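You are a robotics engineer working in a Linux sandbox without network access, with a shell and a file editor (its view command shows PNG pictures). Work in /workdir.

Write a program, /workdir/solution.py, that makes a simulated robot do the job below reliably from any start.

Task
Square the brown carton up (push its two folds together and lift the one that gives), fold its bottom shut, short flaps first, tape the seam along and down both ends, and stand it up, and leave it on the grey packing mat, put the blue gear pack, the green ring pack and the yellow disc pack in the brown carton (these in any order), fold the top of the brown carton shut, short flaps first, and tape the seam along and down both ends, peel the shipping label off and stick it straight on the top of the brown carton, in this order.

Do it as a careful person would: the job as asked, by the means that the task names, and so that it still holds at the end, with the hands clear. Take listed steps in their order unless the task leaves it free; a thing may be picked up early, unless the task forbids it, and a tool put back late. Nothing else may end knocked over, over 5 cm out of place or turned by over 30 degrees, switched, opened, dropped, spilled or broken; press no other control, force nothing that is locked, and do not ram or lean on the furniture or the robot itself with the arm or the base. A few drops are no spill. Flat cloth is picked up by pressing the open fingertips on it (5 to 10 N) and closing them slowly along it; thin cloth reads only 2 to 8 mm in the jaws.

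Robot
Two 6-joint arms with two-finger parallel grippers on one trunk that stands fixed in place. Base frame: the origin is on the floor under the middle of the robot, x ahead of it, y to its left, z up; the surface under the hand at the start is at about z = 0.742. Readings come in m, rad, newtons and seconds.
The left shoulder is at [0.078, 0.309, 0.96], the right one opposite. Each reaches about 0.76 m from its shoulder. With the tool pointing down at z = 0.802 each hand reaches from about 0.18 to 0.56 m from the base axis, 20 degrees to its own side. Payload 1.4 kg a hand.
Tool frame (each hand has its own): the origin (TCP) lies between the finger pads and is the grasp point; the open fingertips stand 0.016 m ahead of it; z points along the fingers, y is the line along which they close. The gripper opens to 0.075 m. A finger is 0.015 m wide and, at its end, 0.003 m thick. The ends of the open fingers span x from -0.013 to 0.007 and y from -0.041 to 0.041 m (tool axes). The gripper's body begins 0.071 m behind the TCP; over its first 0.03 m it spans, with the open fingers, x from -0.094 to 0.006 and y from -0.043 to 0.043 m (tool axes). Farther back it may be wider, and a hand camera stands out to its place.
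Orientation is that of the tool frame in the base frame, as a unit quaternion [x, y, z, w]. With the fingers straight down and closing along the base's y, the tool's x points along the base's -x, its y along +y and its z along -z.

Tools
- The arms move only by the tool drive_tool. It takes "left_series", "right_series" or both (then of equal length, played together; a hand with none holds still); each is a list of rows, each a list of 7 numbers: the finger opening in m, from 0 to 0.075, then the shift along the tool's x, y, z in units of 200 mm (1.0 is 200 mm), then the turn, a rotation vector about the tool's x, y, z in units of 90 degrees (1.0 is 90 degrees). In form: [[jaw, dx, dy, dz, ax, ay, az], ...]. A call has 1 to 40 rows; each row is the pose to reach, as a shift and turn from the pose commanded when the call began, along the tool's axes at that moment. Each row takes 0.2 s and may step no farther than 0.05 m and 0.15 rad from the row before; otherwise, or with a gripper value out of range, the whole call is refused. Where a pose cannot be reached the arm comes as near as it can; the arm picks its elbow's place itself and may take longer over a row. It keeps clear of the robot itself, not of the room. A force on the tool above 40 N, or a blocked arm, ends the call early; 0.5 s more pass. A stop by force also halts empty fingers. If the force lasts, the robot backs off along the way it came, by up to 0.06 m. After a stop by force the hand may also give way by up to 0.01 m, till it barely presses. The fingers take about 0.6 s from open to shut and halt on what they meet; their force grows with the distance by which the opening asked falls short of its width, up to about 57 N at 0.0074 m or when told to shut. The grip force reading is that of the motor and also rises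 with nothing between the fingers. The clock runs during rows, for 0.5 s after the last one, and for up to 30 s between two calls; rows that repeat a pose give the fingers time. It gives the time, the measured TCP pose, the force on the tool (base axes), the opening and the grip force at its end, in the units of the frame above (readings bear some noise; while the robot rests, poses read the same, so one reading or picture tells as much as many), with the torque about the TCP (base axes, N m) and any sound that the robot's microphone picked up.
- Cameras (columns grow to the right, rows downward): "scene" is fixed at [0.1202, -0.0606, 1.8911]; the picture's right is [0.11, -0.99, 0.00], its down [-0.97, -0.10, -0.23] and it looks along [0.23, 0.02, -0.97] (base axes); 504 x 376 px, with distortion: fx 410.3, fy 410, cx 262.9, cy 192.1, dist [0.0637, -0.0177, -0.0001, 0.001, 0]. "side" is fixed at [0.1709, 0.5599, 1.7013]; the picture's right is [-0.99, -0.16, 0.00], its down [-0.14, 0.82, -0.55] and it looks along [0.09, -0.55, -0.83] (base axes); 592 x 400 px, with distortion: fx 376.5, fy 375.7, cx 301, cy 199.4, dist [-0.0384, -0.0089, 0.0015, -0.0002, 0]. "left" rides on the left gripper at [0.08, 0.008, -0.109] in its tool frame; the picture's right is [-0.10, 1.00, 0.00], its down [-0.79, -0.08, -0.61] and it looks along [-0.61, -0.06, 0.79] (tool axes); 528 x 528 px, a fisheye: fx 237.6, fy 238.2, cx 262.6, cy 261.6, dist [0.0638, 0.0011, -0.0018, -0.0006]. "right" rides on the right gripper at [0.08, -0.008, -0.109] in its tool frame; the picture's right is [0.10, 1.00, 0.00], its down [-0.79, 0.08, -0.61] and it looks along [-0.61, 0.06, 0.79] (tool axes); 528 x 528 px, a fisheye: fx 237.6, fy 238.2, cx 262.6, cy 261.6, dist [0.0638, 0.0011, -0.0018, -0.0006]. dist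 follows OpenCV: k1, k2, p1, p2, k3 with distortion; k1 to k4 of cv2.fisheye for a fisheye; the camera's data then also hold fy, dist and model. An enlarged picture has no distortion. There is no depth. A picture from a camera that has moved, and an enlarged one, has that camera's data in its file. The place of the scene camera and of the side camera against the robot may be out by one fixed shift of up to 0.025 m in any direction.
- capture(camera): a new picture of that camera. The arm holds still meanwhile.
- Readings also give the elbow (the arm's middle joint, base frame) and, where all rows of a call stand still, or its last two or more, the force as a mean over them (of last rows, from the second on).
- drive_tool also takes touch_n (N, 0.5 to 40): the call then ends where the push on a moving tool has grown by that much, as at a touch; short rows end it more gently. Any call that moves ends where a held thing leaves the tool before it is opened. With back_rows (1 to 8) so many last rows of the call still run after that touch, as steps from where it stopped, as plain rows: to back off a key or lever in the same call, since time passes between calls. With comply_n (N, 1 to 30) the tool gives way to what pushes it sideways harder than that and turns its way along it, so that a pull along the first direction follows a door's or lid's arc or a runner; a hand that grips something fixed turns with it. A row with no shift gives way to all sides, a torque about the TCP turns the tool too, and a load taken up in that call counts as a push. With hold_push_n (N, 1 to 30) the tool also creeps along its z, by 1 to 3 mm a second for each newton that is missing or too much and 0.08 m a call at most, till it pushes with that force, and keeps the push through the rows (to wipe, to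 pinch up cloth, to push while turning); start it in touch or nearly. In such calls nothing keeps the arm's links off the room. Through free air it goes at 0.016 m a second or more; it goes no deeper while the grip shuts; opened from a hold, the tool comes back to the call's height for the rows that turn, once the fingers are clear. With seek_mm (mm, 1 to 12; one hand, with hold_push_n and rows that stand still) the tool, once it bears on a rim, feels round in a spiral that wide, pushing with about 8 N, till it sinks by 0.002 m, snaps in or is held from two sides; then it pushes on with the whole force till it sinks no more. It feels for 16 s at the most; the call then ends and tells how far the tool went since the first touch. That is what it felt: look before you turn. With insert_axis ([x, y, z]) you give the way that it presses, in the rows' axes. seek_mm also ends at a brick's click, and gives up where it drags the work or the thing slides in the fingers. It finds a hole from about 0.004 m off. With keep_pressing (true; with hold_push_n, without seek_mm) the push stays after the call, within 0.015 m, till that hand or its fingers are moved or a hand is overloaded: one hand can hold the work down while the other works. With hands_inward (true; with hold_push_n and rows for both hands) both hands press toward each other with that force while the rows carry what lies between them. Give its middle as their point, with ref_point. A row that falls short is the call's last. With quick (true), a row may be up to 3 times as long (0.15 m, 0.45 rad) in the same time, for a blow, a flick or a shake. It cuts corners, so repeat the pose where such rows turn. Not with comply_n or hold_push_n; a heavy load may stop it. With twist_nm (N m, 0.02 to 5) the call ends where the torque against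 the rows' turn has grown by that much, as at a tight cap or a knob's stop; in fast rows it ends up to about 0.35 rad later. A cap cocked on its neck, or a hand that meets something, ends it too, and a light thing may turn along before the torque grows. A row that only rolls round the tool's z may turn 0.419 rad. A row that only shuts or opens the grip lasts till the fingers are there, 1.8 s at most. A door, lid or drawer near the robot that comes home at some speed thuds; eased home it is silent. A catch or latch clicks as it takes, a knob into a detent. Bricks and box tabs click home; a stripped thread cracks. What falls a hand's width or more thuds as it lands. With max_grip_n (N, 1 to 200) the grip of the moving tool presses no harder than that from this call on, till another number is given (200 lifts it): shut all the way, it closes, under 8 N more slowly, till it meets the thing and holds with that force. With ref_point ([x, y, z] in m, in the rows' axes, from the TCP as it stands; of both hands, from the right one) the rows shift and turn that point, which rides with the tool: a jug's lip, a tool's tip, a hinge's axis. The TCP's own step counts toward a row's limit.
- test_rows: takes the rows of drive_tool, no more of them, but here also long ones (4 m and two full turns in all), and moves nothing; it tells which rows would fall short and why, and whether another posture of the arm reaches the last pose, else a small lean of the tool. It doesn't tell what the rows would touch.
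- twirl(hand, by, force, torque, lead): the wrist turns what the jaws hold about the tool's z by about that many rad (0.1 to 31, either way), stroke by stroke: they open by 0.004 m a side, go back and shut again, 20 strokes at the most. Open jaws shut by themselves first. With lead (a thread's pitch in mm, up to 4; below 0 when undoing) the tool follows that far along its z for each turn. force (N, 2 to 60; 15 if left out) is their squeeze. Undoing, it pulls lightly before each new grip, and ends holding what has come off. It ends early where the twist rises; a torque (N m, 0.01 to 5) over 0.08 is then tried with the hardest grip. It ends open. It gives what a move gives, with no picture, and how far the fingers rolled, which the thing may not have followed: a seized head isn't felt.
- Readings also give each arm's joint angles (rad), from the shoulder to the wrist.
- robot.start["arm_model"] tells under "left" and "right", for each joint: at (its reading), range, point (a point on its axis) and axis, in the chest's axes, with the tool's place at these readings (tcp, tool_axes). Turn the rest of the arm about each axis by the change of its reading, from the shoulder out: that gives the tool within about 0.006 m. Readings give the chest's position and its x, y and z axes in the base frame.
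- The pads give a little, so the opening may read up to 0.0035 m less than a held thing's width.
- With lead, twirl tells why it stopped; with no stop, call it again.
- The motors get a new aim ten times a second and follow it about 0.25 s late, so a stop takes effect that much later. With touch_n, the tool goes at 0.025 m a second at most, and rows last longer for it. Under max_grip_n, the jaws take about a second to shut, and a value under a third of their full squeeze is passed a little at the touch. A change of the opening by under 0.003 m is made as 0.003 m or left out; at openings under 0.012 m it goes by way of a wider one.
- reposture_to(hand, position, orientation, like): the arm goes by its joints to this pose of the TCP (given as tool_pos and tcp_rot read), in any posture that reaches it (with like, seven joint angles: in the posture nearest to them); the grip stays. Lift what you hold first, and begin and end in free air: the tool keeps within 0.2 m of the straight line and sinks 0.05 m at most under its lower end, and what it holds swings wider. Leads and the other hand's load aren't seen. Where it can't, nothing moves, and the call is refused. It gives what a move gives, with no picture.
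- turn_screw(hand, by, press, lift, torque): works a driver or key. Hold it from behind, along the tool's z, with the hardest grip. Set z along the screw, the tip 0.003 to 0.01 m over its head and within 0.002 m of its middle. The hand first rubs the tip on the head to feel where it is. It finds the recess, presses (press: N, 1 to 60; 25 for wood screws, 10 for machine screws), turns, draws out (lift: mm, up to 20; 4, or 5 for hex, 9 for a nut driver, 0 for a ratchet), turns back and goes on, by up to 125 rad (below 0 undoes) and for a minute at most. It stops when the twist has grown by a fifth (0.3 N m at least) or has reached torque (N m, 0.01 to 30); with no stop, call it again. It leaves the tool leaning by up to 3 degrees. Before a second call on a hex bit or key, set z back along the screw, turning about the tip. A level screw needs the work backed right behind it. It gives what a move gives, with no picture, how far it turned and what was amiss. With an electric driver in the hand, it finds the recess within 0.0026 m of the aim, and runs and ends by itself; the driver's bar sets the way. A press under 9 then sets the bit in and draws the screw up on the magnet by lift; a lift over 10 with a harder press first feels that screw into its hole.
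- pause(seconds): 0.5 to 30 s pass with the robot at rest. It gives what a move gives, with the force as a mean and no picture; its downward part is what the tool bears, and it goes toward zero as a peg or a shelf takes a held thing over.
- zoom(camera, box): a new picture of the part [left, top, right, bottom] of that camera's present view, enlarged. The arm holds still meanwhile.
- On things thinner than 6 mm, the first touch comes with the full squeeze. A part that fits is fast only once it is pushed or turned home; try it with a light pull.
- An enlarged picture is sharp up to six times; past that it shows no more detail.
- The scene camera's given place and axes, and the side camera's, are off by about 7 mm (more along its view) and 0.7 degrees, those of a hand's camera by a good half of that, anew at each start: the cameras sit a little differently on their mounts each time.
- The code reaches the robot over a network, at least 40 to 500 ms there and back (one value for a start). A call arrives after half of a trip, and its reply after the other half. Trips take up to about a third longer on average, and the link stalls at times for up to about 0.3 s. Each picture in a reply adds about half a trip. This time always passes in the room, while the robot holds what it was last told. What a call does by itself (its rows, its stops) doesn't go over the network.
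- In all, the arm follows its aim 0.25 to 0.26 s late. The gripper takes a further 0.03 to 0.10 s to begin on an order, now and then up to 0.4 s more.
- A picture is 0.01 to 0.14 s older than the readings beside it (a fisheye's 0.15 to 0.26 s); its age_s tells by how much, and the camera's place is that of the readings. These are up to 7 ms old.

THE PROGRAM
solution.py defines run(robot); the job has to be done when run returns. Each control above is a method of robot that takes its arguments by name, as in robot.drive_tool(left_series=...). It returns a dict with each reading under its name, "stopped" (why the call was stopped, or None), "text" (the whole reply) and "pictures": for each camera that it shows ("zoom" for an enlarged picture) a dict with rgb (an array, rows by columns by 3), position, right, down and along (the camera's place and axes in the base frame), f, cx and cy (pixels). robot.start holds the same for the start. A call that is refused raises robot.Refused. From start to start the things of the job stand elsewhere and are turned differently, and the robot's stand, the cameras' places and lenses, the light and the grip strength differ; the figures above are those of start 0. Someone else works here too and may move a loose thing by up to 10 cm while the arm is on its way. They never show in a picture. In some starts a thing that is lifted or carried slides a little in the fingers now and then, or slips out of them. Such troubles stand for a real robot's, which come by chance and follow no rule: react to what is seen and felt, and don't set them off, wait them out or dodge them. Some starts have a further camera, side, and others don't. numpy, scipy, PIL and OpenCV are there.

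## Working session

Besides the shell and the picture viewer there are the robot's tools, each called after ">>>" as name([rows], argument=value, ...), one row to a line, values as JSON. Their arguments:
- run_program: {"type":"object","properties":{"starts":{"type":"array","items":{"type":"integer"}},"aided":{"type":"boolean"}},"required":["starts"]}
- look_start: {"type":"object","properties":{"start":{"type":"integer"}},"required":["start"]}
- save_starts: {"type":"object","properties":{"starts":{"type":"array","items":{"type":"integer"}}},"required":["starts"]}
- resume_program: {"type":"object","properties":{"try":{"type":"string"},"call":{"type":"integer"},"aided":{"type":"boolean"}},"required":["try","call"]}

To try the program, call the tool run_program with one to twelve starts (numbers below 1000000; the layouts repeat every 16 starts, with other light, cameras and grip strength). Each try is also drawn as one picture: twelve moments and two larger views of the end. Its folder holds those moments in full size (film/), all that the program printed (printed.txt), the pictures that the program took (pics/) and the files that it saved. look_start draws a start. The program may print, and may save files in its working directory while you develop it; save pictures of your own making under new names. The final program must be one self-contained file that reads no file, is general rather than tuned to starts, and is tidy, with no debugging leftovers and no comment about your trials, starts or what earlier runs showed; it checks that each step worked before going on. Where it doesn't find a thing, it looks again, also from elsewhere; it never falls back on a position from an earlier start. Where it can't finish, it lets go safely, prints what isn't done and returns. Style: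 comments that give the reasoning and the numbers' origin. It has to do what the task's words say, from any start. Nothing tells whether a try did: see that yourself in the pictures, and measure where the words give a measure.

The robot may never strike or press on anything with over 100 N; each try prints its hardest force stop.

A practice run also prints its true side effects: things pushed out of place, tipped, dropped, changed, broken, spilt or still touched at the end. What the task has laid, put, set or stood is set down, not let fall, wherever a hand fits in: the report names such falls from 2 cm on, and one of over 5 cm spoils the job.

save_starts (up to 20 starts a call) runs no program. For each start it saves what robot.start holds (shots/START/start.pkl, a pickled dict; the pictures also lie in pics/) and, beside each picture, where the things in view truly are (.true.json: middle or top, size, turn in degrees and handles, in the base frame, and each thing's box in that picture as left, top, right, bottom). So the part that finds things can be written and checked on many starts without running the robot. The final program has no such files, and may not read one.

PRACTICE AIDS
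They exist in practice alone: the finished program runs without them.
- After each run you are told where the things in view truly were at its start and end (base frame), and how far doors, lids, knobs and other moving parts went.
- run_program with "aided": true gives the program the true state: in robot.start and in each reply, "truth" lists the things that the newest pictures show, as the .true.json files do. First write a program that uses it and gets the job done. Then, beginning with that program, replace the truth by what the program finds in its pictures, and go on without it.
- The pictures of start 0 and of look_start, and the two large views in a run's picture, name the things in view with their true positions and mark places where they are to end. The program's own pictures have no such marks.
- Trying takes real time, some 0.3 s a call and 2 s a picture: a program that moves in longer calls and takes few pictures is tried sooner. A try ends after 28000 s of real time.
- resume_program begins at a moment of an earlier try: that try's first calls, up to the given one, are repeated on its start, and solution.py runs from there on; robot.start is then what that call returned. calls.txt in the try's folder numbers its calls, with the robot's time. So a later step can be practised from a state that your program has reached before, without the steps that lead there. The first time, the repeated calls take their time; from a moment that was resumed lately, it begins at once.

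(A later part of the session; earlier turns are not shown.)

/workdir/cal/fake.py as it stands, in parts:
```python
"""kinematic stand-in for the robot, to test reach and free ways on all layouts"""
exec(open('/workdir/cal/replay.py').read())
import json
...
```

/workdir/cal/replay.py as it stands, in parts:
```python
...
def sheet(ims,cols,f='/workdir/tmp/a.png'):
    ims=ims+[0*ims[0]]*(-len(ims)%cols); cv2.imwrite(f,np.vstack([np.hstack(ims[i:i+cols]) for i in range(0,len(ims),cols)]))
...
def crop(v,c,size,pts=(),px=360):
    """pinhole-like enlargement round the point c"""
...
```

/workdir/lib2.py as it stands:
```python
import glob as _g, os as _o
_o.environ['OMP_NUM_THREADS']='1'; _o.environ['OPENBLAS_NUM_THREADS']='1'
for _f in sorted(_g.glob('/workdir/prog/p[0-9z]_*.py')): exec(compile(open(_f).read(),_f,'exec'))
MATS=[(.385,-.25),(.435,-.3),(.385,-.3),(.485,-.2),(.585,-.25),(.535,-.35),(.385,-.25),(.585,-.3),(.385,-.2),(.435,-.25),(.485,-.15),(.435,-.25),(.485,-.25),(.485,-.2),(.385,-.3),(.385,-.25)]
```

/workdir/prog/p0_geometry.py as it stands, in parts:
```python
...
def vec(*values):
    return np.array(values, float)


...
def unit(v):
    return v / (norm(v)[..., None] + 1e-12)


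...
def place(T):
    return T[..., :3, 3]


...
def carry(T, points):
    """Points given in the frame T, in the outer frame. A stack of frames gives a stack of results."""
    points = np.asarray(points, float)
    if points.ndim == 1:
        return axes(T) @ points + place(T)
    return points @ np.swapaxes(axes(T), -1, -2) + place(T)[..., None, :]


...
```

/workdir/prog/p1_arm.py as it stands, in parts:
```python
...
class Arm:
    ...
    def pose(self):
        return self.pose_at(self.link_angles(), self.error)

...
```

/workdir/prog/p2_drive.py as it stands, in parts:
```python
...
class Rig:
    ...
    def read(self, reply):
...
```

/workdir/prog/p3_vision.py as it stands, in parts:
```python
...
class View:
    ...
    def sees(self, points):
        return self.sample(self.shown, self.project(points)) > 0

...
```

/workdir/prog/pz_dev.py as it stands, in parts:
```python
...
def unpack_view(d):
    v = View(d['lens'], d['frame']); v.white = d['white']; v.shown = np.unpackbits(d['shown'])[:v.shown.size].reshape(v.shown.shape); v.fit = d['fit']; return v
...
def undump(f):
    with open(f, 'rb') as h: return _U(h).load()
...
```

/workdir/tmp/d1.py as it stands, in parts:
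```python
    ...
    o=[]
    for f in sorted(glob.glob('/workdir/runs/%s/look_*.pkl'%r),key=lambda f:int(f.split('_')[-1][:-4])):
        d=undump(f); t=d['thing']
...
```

View /workdir/tmp/a.png

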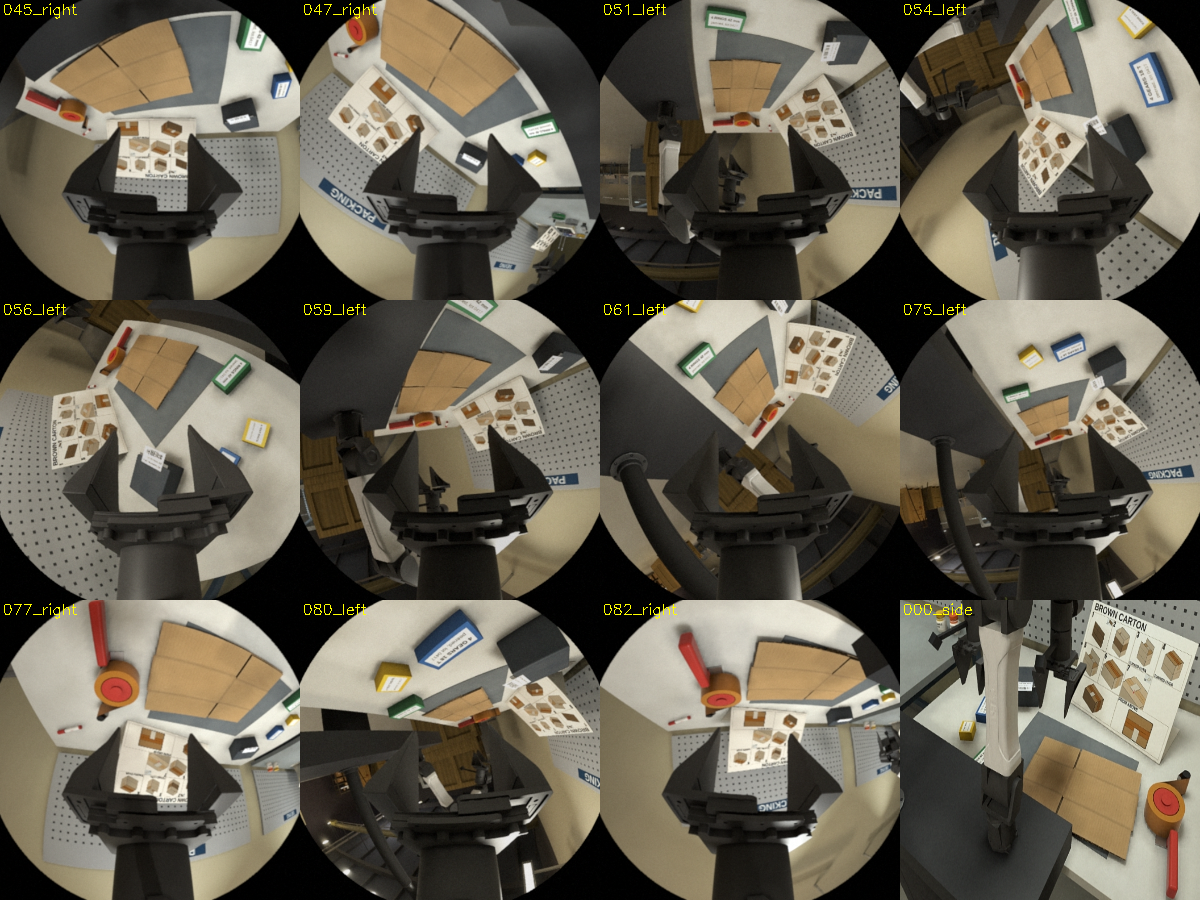

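```bash
cd /workdir && echo 16; grep -v '^Trouble' runs/102_start16/log.txt | cut -c1-170 | head -16; echo 40; grep -v 'err \[' runs/102_start40/log.txt | cut -c1-150 | head -24; echo 20; cut -c1-170 runs/102_start20/log.txt | head -24
```

```text
16
   found carton 0.85 gun 0.68 feeder 0.69 green pack 0.85 blue pack 0.92 yellow pack 0.69
  saw 27 carton 0.95 [347 -227 822] yaw -104.3 [2 0 0 1 -1 -0 0 -1 -0] moved [0 0 0] [0.0 0.0 0.0]
      err [-0.2 -0.5 1.1] -0.2 bbf=0 fbf=0 lbf=0 rbf=-0 btf=0 ftf=0 ltf=0 rtf=-0 bw=178 lw=2 rw=2
== find the things at call 27, t 41, real 67
== make room at call 27, t 41, real 67
    check 29 0.90 0.90 [-1 1 -1]
    check 35 0.86 0.86 [-2 -1 -0]
  saw 43 carton 0.97 [408 -226 821] yaw -94.6 [2 2 0 -1 -0 1 0 -1 -1] moved [-12 -1 1] [0.3 0.0 1.4]
      err [-0.9 -0.4 1.0] 0.5 bbf=0 fbf=0 lbf=0 rbf=-0 btf=0 ftf=0 ltf=0 rtf=-0 bw=178 lw=2 rw=2
== slide the flat carton into reach at call 43, t 71, real 108
   plan l pin the carton 0.07 [-20 82 35 -75] 1:crossbar#69=1 2:T0#17=1
  saw 51 carton 0.94 [409 -225 821] yaw -94.6 [2 1 0 -1 -0 -1 0 -1 -2] moved [0 1 -0] [-0.2 0.0 0.0]
      err [-0.7 0.0 0.4] 0.5 bbf=0 fbf=0 lbf=0 rbf=-0 btf=0 ftf=0 ltf=0 rtf=-0 bw=178 lw=2 rw=2
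   plan l pin the carton 0.07 [-17 82 35 -75] 1:crossbar#69=1 2:T0#17=0
  saw 61 carton 0.95 [409 -224 821] yaw -94.7 [2 2 0 -2 0 -0 1 -2 -2] moved [0 1 0] [-0.1 -0.0 -0.1]
      err [-0.2 1.3 0.4] 0.4 bbf=0 fbf=0 lbf=0 rbf=-0 btf=0 ftf=0 ltf=0 rtf=-0 bw=178 lw=2 rw=2
40
   >> 13 ["right hand out of reach, approached as far as the arm can: row 5 (row 5: the arm would meet the robot's body; short by 0.014 m and 0.07 rad
Trouble with the step 'find the things': a move was cut short (out of reach).
   found carton 0.64 gun 0.67 feeder 0.58 green pack 0.91 blue pack 0.70 yellow pack 0.57
  saw 46 carton 0.80 [387 -191 822] yaw -88.8 [2 -0 -0 -0 -0 0 -0 -0 0] moved [0 0 0] [0.0 0.0 0.0]
== find the things at call 46, t 67, real 103
== make room at call 46, t 67, real 103
    check 48 0.91 0.91 [0 -0 -1]
    check 54 0.75 0.75 [-1 2 -0]
  saw 65 carton 0.67 [406 -197 822] yaw -95.5 [2 1 -0 -0 -1 1 -0 -1 -1] moved [-25 -3 1] [0.2 -0.0 0.5]
    check 67 0.87 0.87 [-1 0 -1]
    check 73 0.72 0.72 [-0 1 1]
  saw 84 carton 0.73 [408 -191 823] yaw -96.9 [2 2 -0 1 -1 1 -0 -2 -1] moved [-23 4 3] [0.5 -0.2 -0.9]
    check 86 0.62 0.62 [1 -1 -0]
    check 92 0.44 0.44 [-1 0 -0]
      elsewhere 0.96 [-0 -7 -0]
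  saw 103 carton 0.74 [408 -195 822] yaw -96.7 [2 4 -0 -0 -1 1 -0 -3 -2] moved [-22 -1 1] [0.2 0.1 -0.7]
    check 105 0.86 0.86 [2 0 -0]
    check 110 0.82 0.82 [-2 3 1]
   fits [0.52 0.51]
   fits [0.52 0.51 0.52]
  saw 129 carton 0.96 [411 -196 821] yaw -96.8 [2 1 -0 -1 -2 1 -0 -2 -2] moved [-20 -1 0] [0.0 0.2 -0.8]
    check 131 0.81 0.81 [1 0 -0]
    check 137 0.71 0.71 [-2 -0 -0]
   fits [0.60 0.61]
20
   found carton 0.95 gun 0.85 feeder 0.81 green pack 0.94 blue pack 0.93 yellow pack 0.87
  saw 27 carton 0.95 [520 -314 821] yaw -125.5 [3 -0 -1 -0 -0 0 0 -0 0] moved [0 0 0] [0.0 0.0 0.0]
      err [0.7 -0.8 0.7] 0.2 bbf=0 fbf=0 lbf=0 rbf=-0 btf=0 ftf=0 ltf=0 rtf=-0 bw=178 lw=2 rw=2
== find the things at call 27, t 41, real 65
  saw 29 green pack 0.75 [475 7 758] yaw 156.2 [] moved [2 1 0] [-0.3 -0.2 0.6]
  saw 32 green pack 1.00 [474 5 756] yaw -23.9 [] moved [-1 -2 -1] [-0.1 -0.1 -0.1]
  saw 41 green pack 0.93 [5 2 16] yaw -179.4 [] moved [-1 2 -1] [0.3 0.2 0.1]
== make room at call 47, t 78, real 110
   plan l slide the carton -4.49 [-20 38 33] 0:reach 1:reach
   plan l slide the carton -3.03 [-16 33 30] 0:reach
   plan l slide the carton -7.67 [-9 29 42] 0:reach
   plan l slide the carton -1.41 [-9 28 41] 0:reach
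   plan l slide the carton -9.74 [-16 32 35] 0:reach
   plan l slide the carton -5.31 [-10 31 39] 0:reach
   plan l slide the carton -2.22 [-12 36 33] 0:reach
   plan l slide the carton -6.45 [-15 38 29] 0:reach 1:reach
   plan l slide the carton -0.66 [-15 34 34] 0:reach
   plan l slide the carton -9.32 [-14 34 35] 0:reach 1:reach
   plan l slide the carton -3.56 [-1 27 110] 0:reach 1:reach
   plan l slide the carton -1.01 [6 28 105] 0:reach 1:reach
   plan l slide the carton -4.92 [-3 32 106] 0:reach 1:reach
   plan l slide the carton -0.91 [33 21 67] 0:reach 6:green0#17=-4
   plan l slide the carton -6.96 [2 32 107] 0:reach 1:reach
   plan l slide the carton -1.33 [3 40 96] 0:reach 1:reach
```

```bash
cd /workdir && echo 40; grep -v 'err \[' runs/102_start40/log.txt | cut -c1-130 | sed -n '25,45p'; echo 20; grep -v 'err \[\|reach$\|plan . slide the carton -' runs/102_start20/log.txt | cut -c1-190 | sed -n '8,36p'
```

```text
40
   fits [0.60 0.61 0.61]
  saw 148 carton 0.61 [417 -197 824] yaw 85.7 [3 1 -0 0 -3 2 -0 -1 -1] moved [-14 -2 4] [0.7 -0.1 -178.3]
   plan l slide the carton -0.43 [6 9 84] 1:feeder0#37=-5
   plan l slide the carton -0.18 [-22 12 115] 1:feeder0#55=-2 6:crossbar#75=-4
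   plan l slide the carton 0.01 [25 18 47] 1:feeder0#20=0
   plan l slide the carton -0.50 [-32 19 124] 6:crossbar#64=-10
   plan r slide the carton -420.80 [-8 55 180] 0:reach
    check 150 0.61 0.61 [0 2 0]
    check 156 0.05 -0.17 [0 0 0]
      elsewhere 0.76 [-4 0 -1]
   fits [0.61 0.66]
  saw 167 carton 0.66 [390 -199 823] yaw 98.6 [3 2 0 4 -4 4 -0 -0 -1] moved [-11 -4 2] [-0.7 0.2 -7.1]
   plan l slide the carton 0.25 [-29 16 138] 6:crossbar#75=5
   plan r slide the carton 0.00 [140 8 102] 1:gun3#19=0
   plan l slide the carton -0.04 [-17 15 131] 6:j6+
   plan l slide the carton -0.21 [-11 11 112] 1:feeder0#55=-3
   plan l slide the carton -0.17 [-1 20 117] 4:crossbar#75=-3 6:j6+
   plan l slide the carton 0.24 [-65 26 -40] 0:j6- 1:j6- 4:feeder1#75=5
   plan r slide the carton -420.83 [-9 55 180] 0:reach
   plan l slide the carton -2.19 [-41 48 48] 0:reach 1:reach
   plan l slide the carton -0.54 [-45 54 45] 0:reach 1:reach
20
    check 49 1.00 0.99 [-2 0 0]
   >> 50 ['stopped in row 4 (left hand): the force on the tool passed its limit at 40 N (the readings are from after the stop); the commanded pose is now the mea']
Trouble with the step 'slide the flat carton into reach': a move was cut short (stopped in row 4 (left hand): the force on the tool passed its limit at 40 N (the readings are from after the 
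  saw 62 carton 0.91 [520 -316 822] yaw -125.0 [2 -1 1 0 -1 1 0 0 1] moved [1 -2 1] [0.2 0.1 0.5]
    check 64 0.98 0.94 [-2 1 0]
   >> 65 ['stopped in row 4 (left hand): the force on the tool passed its limit at 40 N (the readings are from after the stop); the commanded pose is now the mea']
Trouble with the step 'slide the flat carton into reach': a move was cut short (stopped in row 4 (left hand): the force on the tool passed its limit at 40 N (the readings are from after the 
  saw 77 carton 0.92 [520 -316 822] yaw -125.3 [2 -0 2 -0 -1 1 0 -0 0] moved [-1 -0 0] [-0.1 0.1 -0.3]
    check 79 0.88 0.85 [1 1 -0]
    check 85 0.96 0.96 [-1 -0 -1]
  saw 96 carton 0.93 [521 -277 822] yaw -112.9 [2 -3 2 -0 -2 1 0 0 0] moved [3 -5 1] [-0.0 -0.0 -2.3]
    check 98 0.79 0.77 [-0 0 -0]
    check 104 0.89 0.89 [-1 0 -1]
  saw 113 carton 0.98 [520 -247 821] yaw -102.0 [2 -3 2 -1 -1 0 0 -0 -1] moved [4 -18 1] [0.2 -0.1 -6.0]
== slide the flat carton into reach at call 113, t 200, real 258
    check 116 0.95 0.95 [-2 0 0]
   fits [-0.83 -0.50]
   fits [-0.83 -0.50 -0.82]
   fits [-0.81 -0.52]
   fits [-0.81 -0.52 -0.55]
   fits [-0.68 -0.88]
   fits [-0.68 -0.88 -0.68]
Trouble with the step 'square the carton up': the carton is not to be seen.
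   fits [-0.75 0.94]
  saw 161 carton 0.94 [546 -91 820] yaw -96.9 [4 -2 4 -1 -1 0 1 0 -0] moved [13 90 -1] [0.2 0.2 5.1]
    check 164 0.90 0.90 [-1 -0 1]
   fits [0.06 0.78]
  saw 182 carton 0.78 [557 19 820] yaw -89.7 [106 1 0 -3 -2 0 0 -1 -0] moved [3 44 0] [-0.9 0.0 7.2]
    check 185 0.95 0.95 [-2 0 1]
```

```bash
cd /workdir && for s in 34 17; do echo $s; awk '/> swing_upright/{n++} n==1' runs/102_start$s/log.txt | cut -c1-170 | head -22; done
```

```text
34
  > swing_upright
   plan l carry the carton 1.00 [-2 45 96]
   plan r carry the carton 1.00 [-25 44 -79]
    m 422 l[433 -67 849][-2 -0 1]F[0 0 0] [366 -213 868] -87 t90 rw=92
    check 424 0.69 0.69 [1 0 0]
    m 425 l[437 -88 831][0 1 2]F[0 0 0] [366 -213 868] -87 t90 rw=92
    m 427 l[439 -90 831][3 -0 4]F[0 0 0] [366 -213 868] -87 t90 rw=92
    m 429 l[435 -88 826][1 1 0]F[0 0 0] [366 -213 868] -87 t90 rw=92
    m 431 l[438 -91 831][2 -1 4]F[0 0 0] [366 -213 868] -87 t90 rw=92
    m 433 r[451 -354 849][2 0 1]F[0 0 0] [366 -213 868] -87 t90 rw=92
    check 435 0.77 0.77 [-0 -0 -1]
    m 436 r[445 -331 828][-2 1 0]F[0 0 0] [366 -213 868] -87 t90 rw=92
    m 438 r[450 -333 831][1 -0 3]F[0 0 0] [366 -213 868] -87 t90 rw=92
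    m 440 r[446 -331 827][-1 1 1]F[0 0 0] [366 -213 868] -87 t90 rw=92
    m 442 l[439 -97 832][2 1 4]F[0 -1 0] r[445 -322 828][-2 2 -1]F[-0 1 0] [366 -212 868] -87 t90 rw=92
    m 444 l[439 -97 832][3 0 4]F[0 -6 1] r[444 -322 827][-3 1 -1]F[-0 6 1] [367 -212 868] -87 t90 rw=92
    m 446 l[358 -102 880][5 -2 -0]F[0 -6 1] r[363 -326 879][-0 1 -1]F[-0 6 1] [284 -216 917] -87 t89 rw=92
    m 448 l[433 -101 885][2 -1 5]F[0 -6 1] r[447 -325 881][-2 1 1]F[-0 6 1] [366 -218 921] -85 t89 rw=92
    m 450 l[432 -100 836][1 0 -0]F[0 -6 1] r[446 -324 838][-2 2 1]F[-0 6 1] [365 -216 876] -85 t90 rw=92
    m 452 l[433 -98 835][2 2 -1]F[0 0 0] r[447 -324 833][-2 2 -3]F[0 0 0] [365 -216 868] -85 t90 rw=92
    m 454 l[428 -71 853][-1 -1 -4]F[0 0 0] r[455 -357 857][3 -1 1]F[0 0 0] [365 -216 868] -85 t90 rw=92
  saw 459 carton 0.72 [442 -210 869] yaw -85.2 [92 91 90 90 100 1 1 0 2] moved [2 3 75] [0.1 0.5 0.3]
17
  > swing_upright
   plan l carry the carton 1.00 [1 45 82]
   plan r carry the carton 1.00 [-14 46 -67]
    m 407 l[424 -77 847][0 1 -2]F[0 0 0] [363 -221 868] -85 t90 rw=87
    check 409 0.45 0.18 [0 0 0]
      elsewhere 0.26 [-1 1 0]
    m 410 l[425 -100 828][-1 -0 -1]F[0 0 0] [363 -221 868] -85 t90 rw=87
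    m 412 r[449 -366 850][-0 -2 1]F[0 0 0] [363 -221 868] -85 t90 rw=87
    check 414 0.60 0.58 [-0 -0 -1]
    m 415 r[447 -342 828][-1 -1 -1]F[0 0 0] [363 -221 868] -85 t90 rw=87
    m 417 l[428 -109 831][2 -1 3]F[0 -1 0] r[444 -331 828][-2 2 -0]F[-0 1 0] [363 -221 868] -85 t90 rw=87
    m 419 l[427 -109 831][1 -1 2]F[1 -6 1] r[446 -331 828][-1 2 -1]F[-1 6 1] [363 -221 869] -85 t90 rw=87
    m 421 l[344 -118 883][1 -3 3]F[1 -6 1] r[363 -338 881][0 3 1]F[-1 6 1] [280 -230 923] -85 t91 rw=87
    m 423 l[432 -102 884][1 -3 4]F[0 -6 1] r[447 -324 882][-2 2 2]F[-0 6 1] [368 -212 926] -86 t92 rw=87
    m 425 l[432 -102 838][1 -2 2]F[0 -6 1] r[448 -323 836][-1 3 0]F[-0 6 1] [369 -212 881] -85 t93 rw=87
    m 427 l[431 -99 833][-0 1 -3]F[0 0 0] r[448 -323 836][-1 3 -1]F[0 0 0] [365 -212 868] -85 t90 rw=87
    m 429 l[430 -70 854][1 -0 -2]F[0 0 0] r[453 -357 858][2 -1 2]F[0 0 0] [365 -212 868] -85 t90 rw=87
  saw 434 carton 0.84 [439 -211 870] yaw -84.7 [87 90 103 90 95 2 -1 3 1] moved [-1 2 75] [0.2 0.2 0.8]
      err [-0.5 0.0 1.8] 0.5 bbf=90 fbf=90 lbf=95 rbf=103 btf=1 ftf=1 ltf=1 rtf=-0 bw=93 lw=87 rw=87
```

```bash
cd /workdir && for s in 17 34 20 21 22 39; do echo $s $(grep -h 'no rip\|^Trouble.*tape\|^== tape' runs/102_start$s/log.txt | sed 's/   no rip //; s/Trouble with the step .tape the \(.\)[a-z]*.: /T\1:/; s/a move was cut short (stopped in row//' | cut -c1-38 | tr '\n' ';' | cut -c1-700); done
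```

```text
17 Tb: 6 (left hand): the arm was blocked;Tb: 6 (left hand): the arm was blocked;wall 3;first 1;first 1;first 1;far 1;far 1;far 2;far 2;far 2;== tape the bottom at call 393, t 966,;wall 3;wall 3;first 1;first 1;first 1;far 1;far 1;far 1;== tape the top at call 818, t 1960, r;
34 wall 1;wall 1;wall 1;wall 2;wall 2;wall 2;wall 3;wall 3;wall 3;Tb:the tape doesn't take.;first 1;far 2;far 2;far 2;== tape the bottom at call 406, t 797,;
20 wall 1;wall 1;wall 1;wall 2;wall 2;wall 2;wall 3;wall 3;wall 3;Tb:the tape doesn't take.;wall 2;wall 2;wall 2;Tb:the tape doesn't take.;wall 2;wall 2;wall 2;Tb:the tape doesn't take.;wall 2;wall 2;wall 2;Tb:the tape doesn't take.;wall 2;wall 2;wall 2;Tb:the tape doesn't take.;
21 wall 3;wall 3;wall 3;Tb:the tape doesn't take.;Tb:the gun is caught.;Tb:the right hand finds no free way.;Tb:the right hand finds no free way.;Tb:the right hand finds no free way.;Tb:the right hand finds no free way.;Tb:the right hand finds no free way.;
22 first 1;first 1;first 1;far 3;far 3;far 3;== tape the bottom at call 355, t 624,;
39 first 1;first 1;first 1;first 2;first 2;first 2;first 3;first 3;first 3;far 3;== tape the bottom at call 395, t 718,;Tt: 6 (right hand): the held thing lef;wall 1;wall 1;wall 1;wall 2;wall 2;wall 2;wall 3;wall 3;wall 3;Tt:the tape doesn't take.;Tt: 6 (left hand): the held thing left;Tt: 5 (left hand): the held thing left;wall 1;wall 1;wall 1;wall 2;wall 2;wall 2;wall 3;wall 3;wall 3;Tt:the tape doesn't take.;wall 1;wall 1;wall 1;wall 2;wall 2;wall 2;wall 3;wall 3;wall 3;Tt:the tape doesn't take.;wall 1;wall 1;wall 1;wall 2;wall 2;wall 2;wall 3;wall 3;wall 3;Tt:the tape doesn't take.;Tt: 6 (left hand): the held thing left;Tt: 5 (left hand): the held thing left;
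```

```bash
cd /workdir && cat > tmp/d5.py <<'EOF'
# end walls of the carton in the first look after the given calls
exec(open('/workdir/cal/replay.py').read())
ims=[]
for f in sys.argv[1:]:
    r,n=f.split('/'); fs=sorted((int(x.split('_')[-1][:-4]),x) for x in glob.glob('/workdir/runs/%s/look_*.pkl'%r)+glob.glob('/workdir/runs/%s/check_*.pkl'%r)); ds=[]
    for k,x in fs:
        if k>=int(n) and len(ds)<4:
            d=undump(x)
            if d['thing'].name=='carton': ds.append((k,d))
    for s in (1,-1):
        best=[]
        for k,d in ds:
            t=d['thing']; up=1 if t.form[1]>45 or t.form[5]<45 else -1; c=carry(t.pose,vec(s*.114,0,.02*up)); nrm=t.pose[:3,0]*s
            for v in d['views']:
                v=unpack_view(v); best.append((unit(place(v.frame)-c)@nrm*v.sees(c[None])[0]-.001*(k-int(n)),k,v,c))
        _,k,v,c=max(best,key=lambda b:b[0]); im=crop(v,c,.2,[],250); cv2.putText(im,'%s/%d %s'%(r[-2:],k,'RL'[s<0]),(2,14),0,.5,(0,255,255),1); ims.append(im)
sheet(ims,4)
EOF
python3 tmp/d5.py 102_start17/393 102_start17/818 102_start34/406 102_start22/355 102_start39/395 102_start20/643 102_start21/362 102_start39/1168
```

```text
(no output)
```

View /workdir/tmp/a.png

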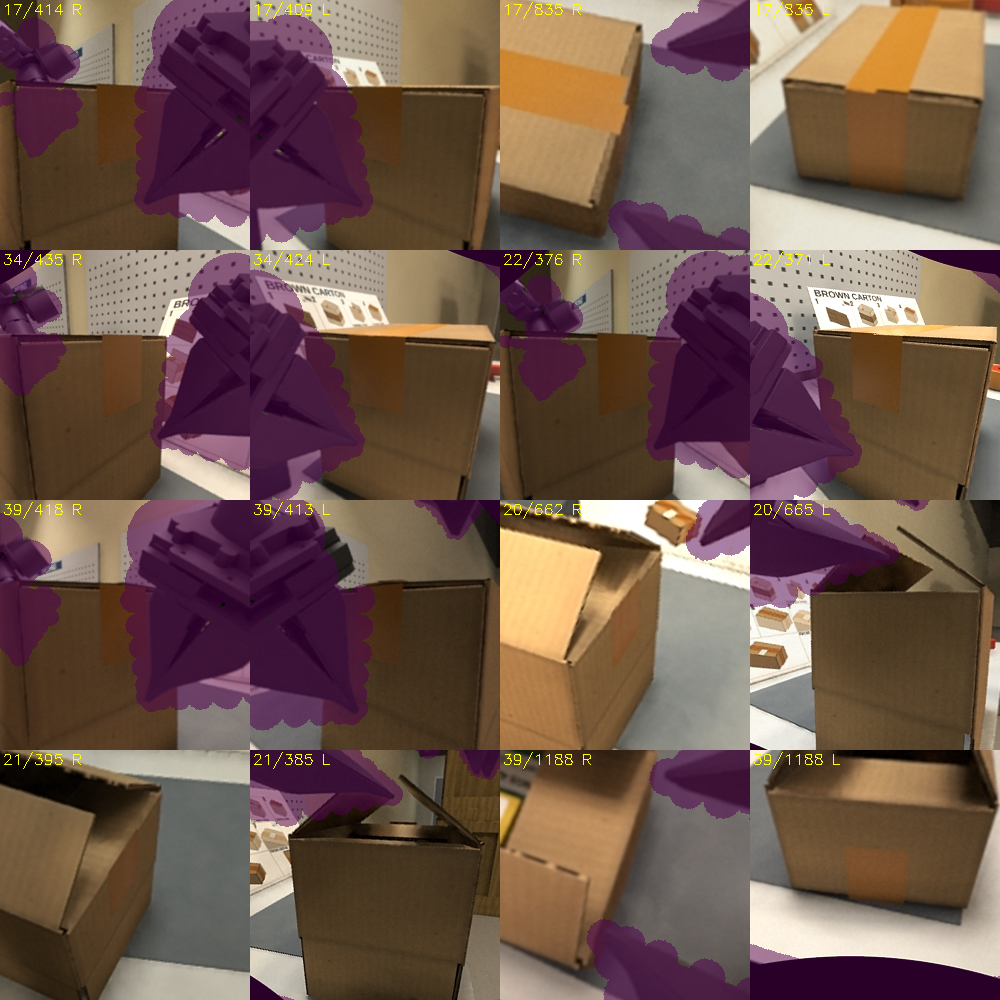

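```bash
cd /workdir && for s in 34 39 20; do echo $s; grep -h 'saw.* gun\|no rip wall 1\|^Trouble.*tape\|^== tape\|plan . draw' runs/102_start$s/log.txt | uniq | awk '!/gun [0-9.]* \[[345][0-9][0-9] -[56]/' | sed 's/Trouble with the step//; s/ \[\] moved//' | cut -c1-90 | tail -n +1 | head -$([ $s = 39 ] && echo 19 || echo 9); done
```

```text
34
  saw 281 gun 0.60 [45 -19 8] yaw 0.4 [-2 1 0] [0.0 -0.6 0.2]
  saw 288 gun 0.62 [46 -18 8] yaw 0.1 [1 1 -0] [0.0 0.7 -0.3]
   no rip wall 1
 'tape the bottom': the tape doesn't take.
  saw 313 gun 0.71 [45 -19 9] yaw 0.4 [-1 -1 1] [-0.0 -1.0 0.3]
  saw 354 gun 0.65 [44 -20 10] yaw 0.4 [-2 2 0] [-0.0 -0.6 0.2]
  saw 361 gun 0.62 [46 -18 10] yaw 0.1 [1 1 -0] [0.0 -0.0 -0.4]
  saw 388 gun 0.59 [45 -19 9] yaw 0.2 [-0 -0 -0] [-0.1 0.3 0.1]
== tape the bottom at call 406, t 797, real 1180
39
  saw 302 gun 0.62 [-51 18 42] yaw -179.8 [3 -2 1] [-0.1 1.0 -0.2]
  saw 325 gun 0.65 [48 -18 6] yaw 0.7 [-0 0 0] [-0.0 0.1 0.6]
  saw 331 gun 0.62 [47 -18 10] yaw 0.5 [-1 -1 3] [-0.0 -3.3 -0.2]
  saw 378 gun 0.70 [47 -17 10] yaw 0.3 [-0 1 -0] [0.1 1.0 -0.2]
== tape the bottom at call 395, t 718, real 1089
  saw 398 gun 0.64 [48 -17 9] yaw 0.7 [1 0 -0] [0.1 0.1 0.5]
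 'tape the top': a move was cut short (stopped in row 6 (right hand): the held thing left 
  saw 847 gun 0.33 [-54 17 40] yaw -179.8 [5 1 1] [0.0 1.0 -0.2]
  saw 870 gun 0.45 [52 -17 2] yaw 0.2 [1 -2 1] [-0.1 -0.3 -0.0]
  saw 877 gun 0.48 [51 -17 3] yaw 0.1 [-1 -1 0] [-0.0 -0.4 -0.1]
   no rip wall 1
 'tape the top': the tape doesn't take.
  saw 907 gun 0.58 [52 -18 3] yaw 0.7 [1 -0 1] [-0.0 -0.1 0.6]
  saw 932 gun 0.65 [48 -18 5] yaw 0.6 [0 -1 1] [-0.0 -0.5 0.6]
 'tape the top': a move was cut short (stopped in row 6 (left hand): the held thing left t
  saw 949 gun 0.65 [49 -18 6] yaw 0.9 [0 0 0] [0.0 0.3 0.3]
  saw 977 gun 0.69 [48 -18 6] yaw 0.5 [0 -1 1] [-0.0 -0.1 0.3]
 'tape the top': a move was cut short (stopped in row 5 (left hand): the held thing left t
  saw 993 gun 0.62 [48 -18 6] yaw 0.9 [0 -0 -0] [0.0 0.1 0.3]
20
  saw 358 gun 0.68 [-58 18 24] yaw -180.0 [4 1 0] [0.0 0.7 0.0]
  saw 380 gun 0.53 [47 -17 3] yaw -0.2 [-1 -1 0] [0.0 0.0 -0.1]
  saw 386 gun 0.66 [49 -18 2] yaw -0.1 [1 -1 -1] [-0.0 0.4 0.1]
   no rip wall 1
 'tape the bottom': the tape doesn't take.
  saw 411 gun 0.60 [47 -18 6] yaw 0.1 [-1 -0 4] [0.1 -3.4 0.2]
  saw 450 gun 0.57 [48 -19 4] yaw 0.4 [1 -0 1] [0.1 -0.4 0.4]
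  saw 456 gun 0.64 [50 -18 3] yaw -0.0 [1 0 -1] [0.1 0.3 -0.4]
 'tape the bottom': the tape doesn't take.
```

```bash
cd /workdir; ls; wc -l prog/*.py; cat mk2.sh; ls runs | tail -15
```

```text
__pycache__
cal
dry.py
exp
lastm.sh
lib.py
lib2.py
log.txt
mk.sh
mk2.sh
mont.py
pics
prog
prog_bak_096
prog_bak_101
rect.py
runs
short.sh
shots
solution.py
src
start0
tmp
   142 prog/p0_geometry.py
   300 prog/p1_arm.py
   226 prog/p2_drive.py
   374 prog/p3_vision.py
   443 prog/p4_things.py
   241 prog/p5_carton.py
   178 prog/p6_flaps.py
   188 prog/p7_tape.py
   242 prog/p8_fill.py
   286 prog/p9_job.py
   138 prog/pz_dev.py
  2758 total
#!/bin/bash
# mk2.sh [exp file]: builds solution.py from prog/ (with the dev part and the experiment if one is given)
cd /workdir
if [ -z "$1" ]; then cat prog/p[0-9]_*.py | grep -v '#dev$' > solution.py; else cat prog/p[0-9]_*.py prog/pz_dev.py "$@" > solution.py; fi
python3 -m py_compile solution.py; date
099_start21
099_start22
099_start26
100_start20
101_start20
102_start16
102_start17
102_start20
102_start21
102_start22
102_start34
102_start39
102_start40
102_start43
102_start46
```

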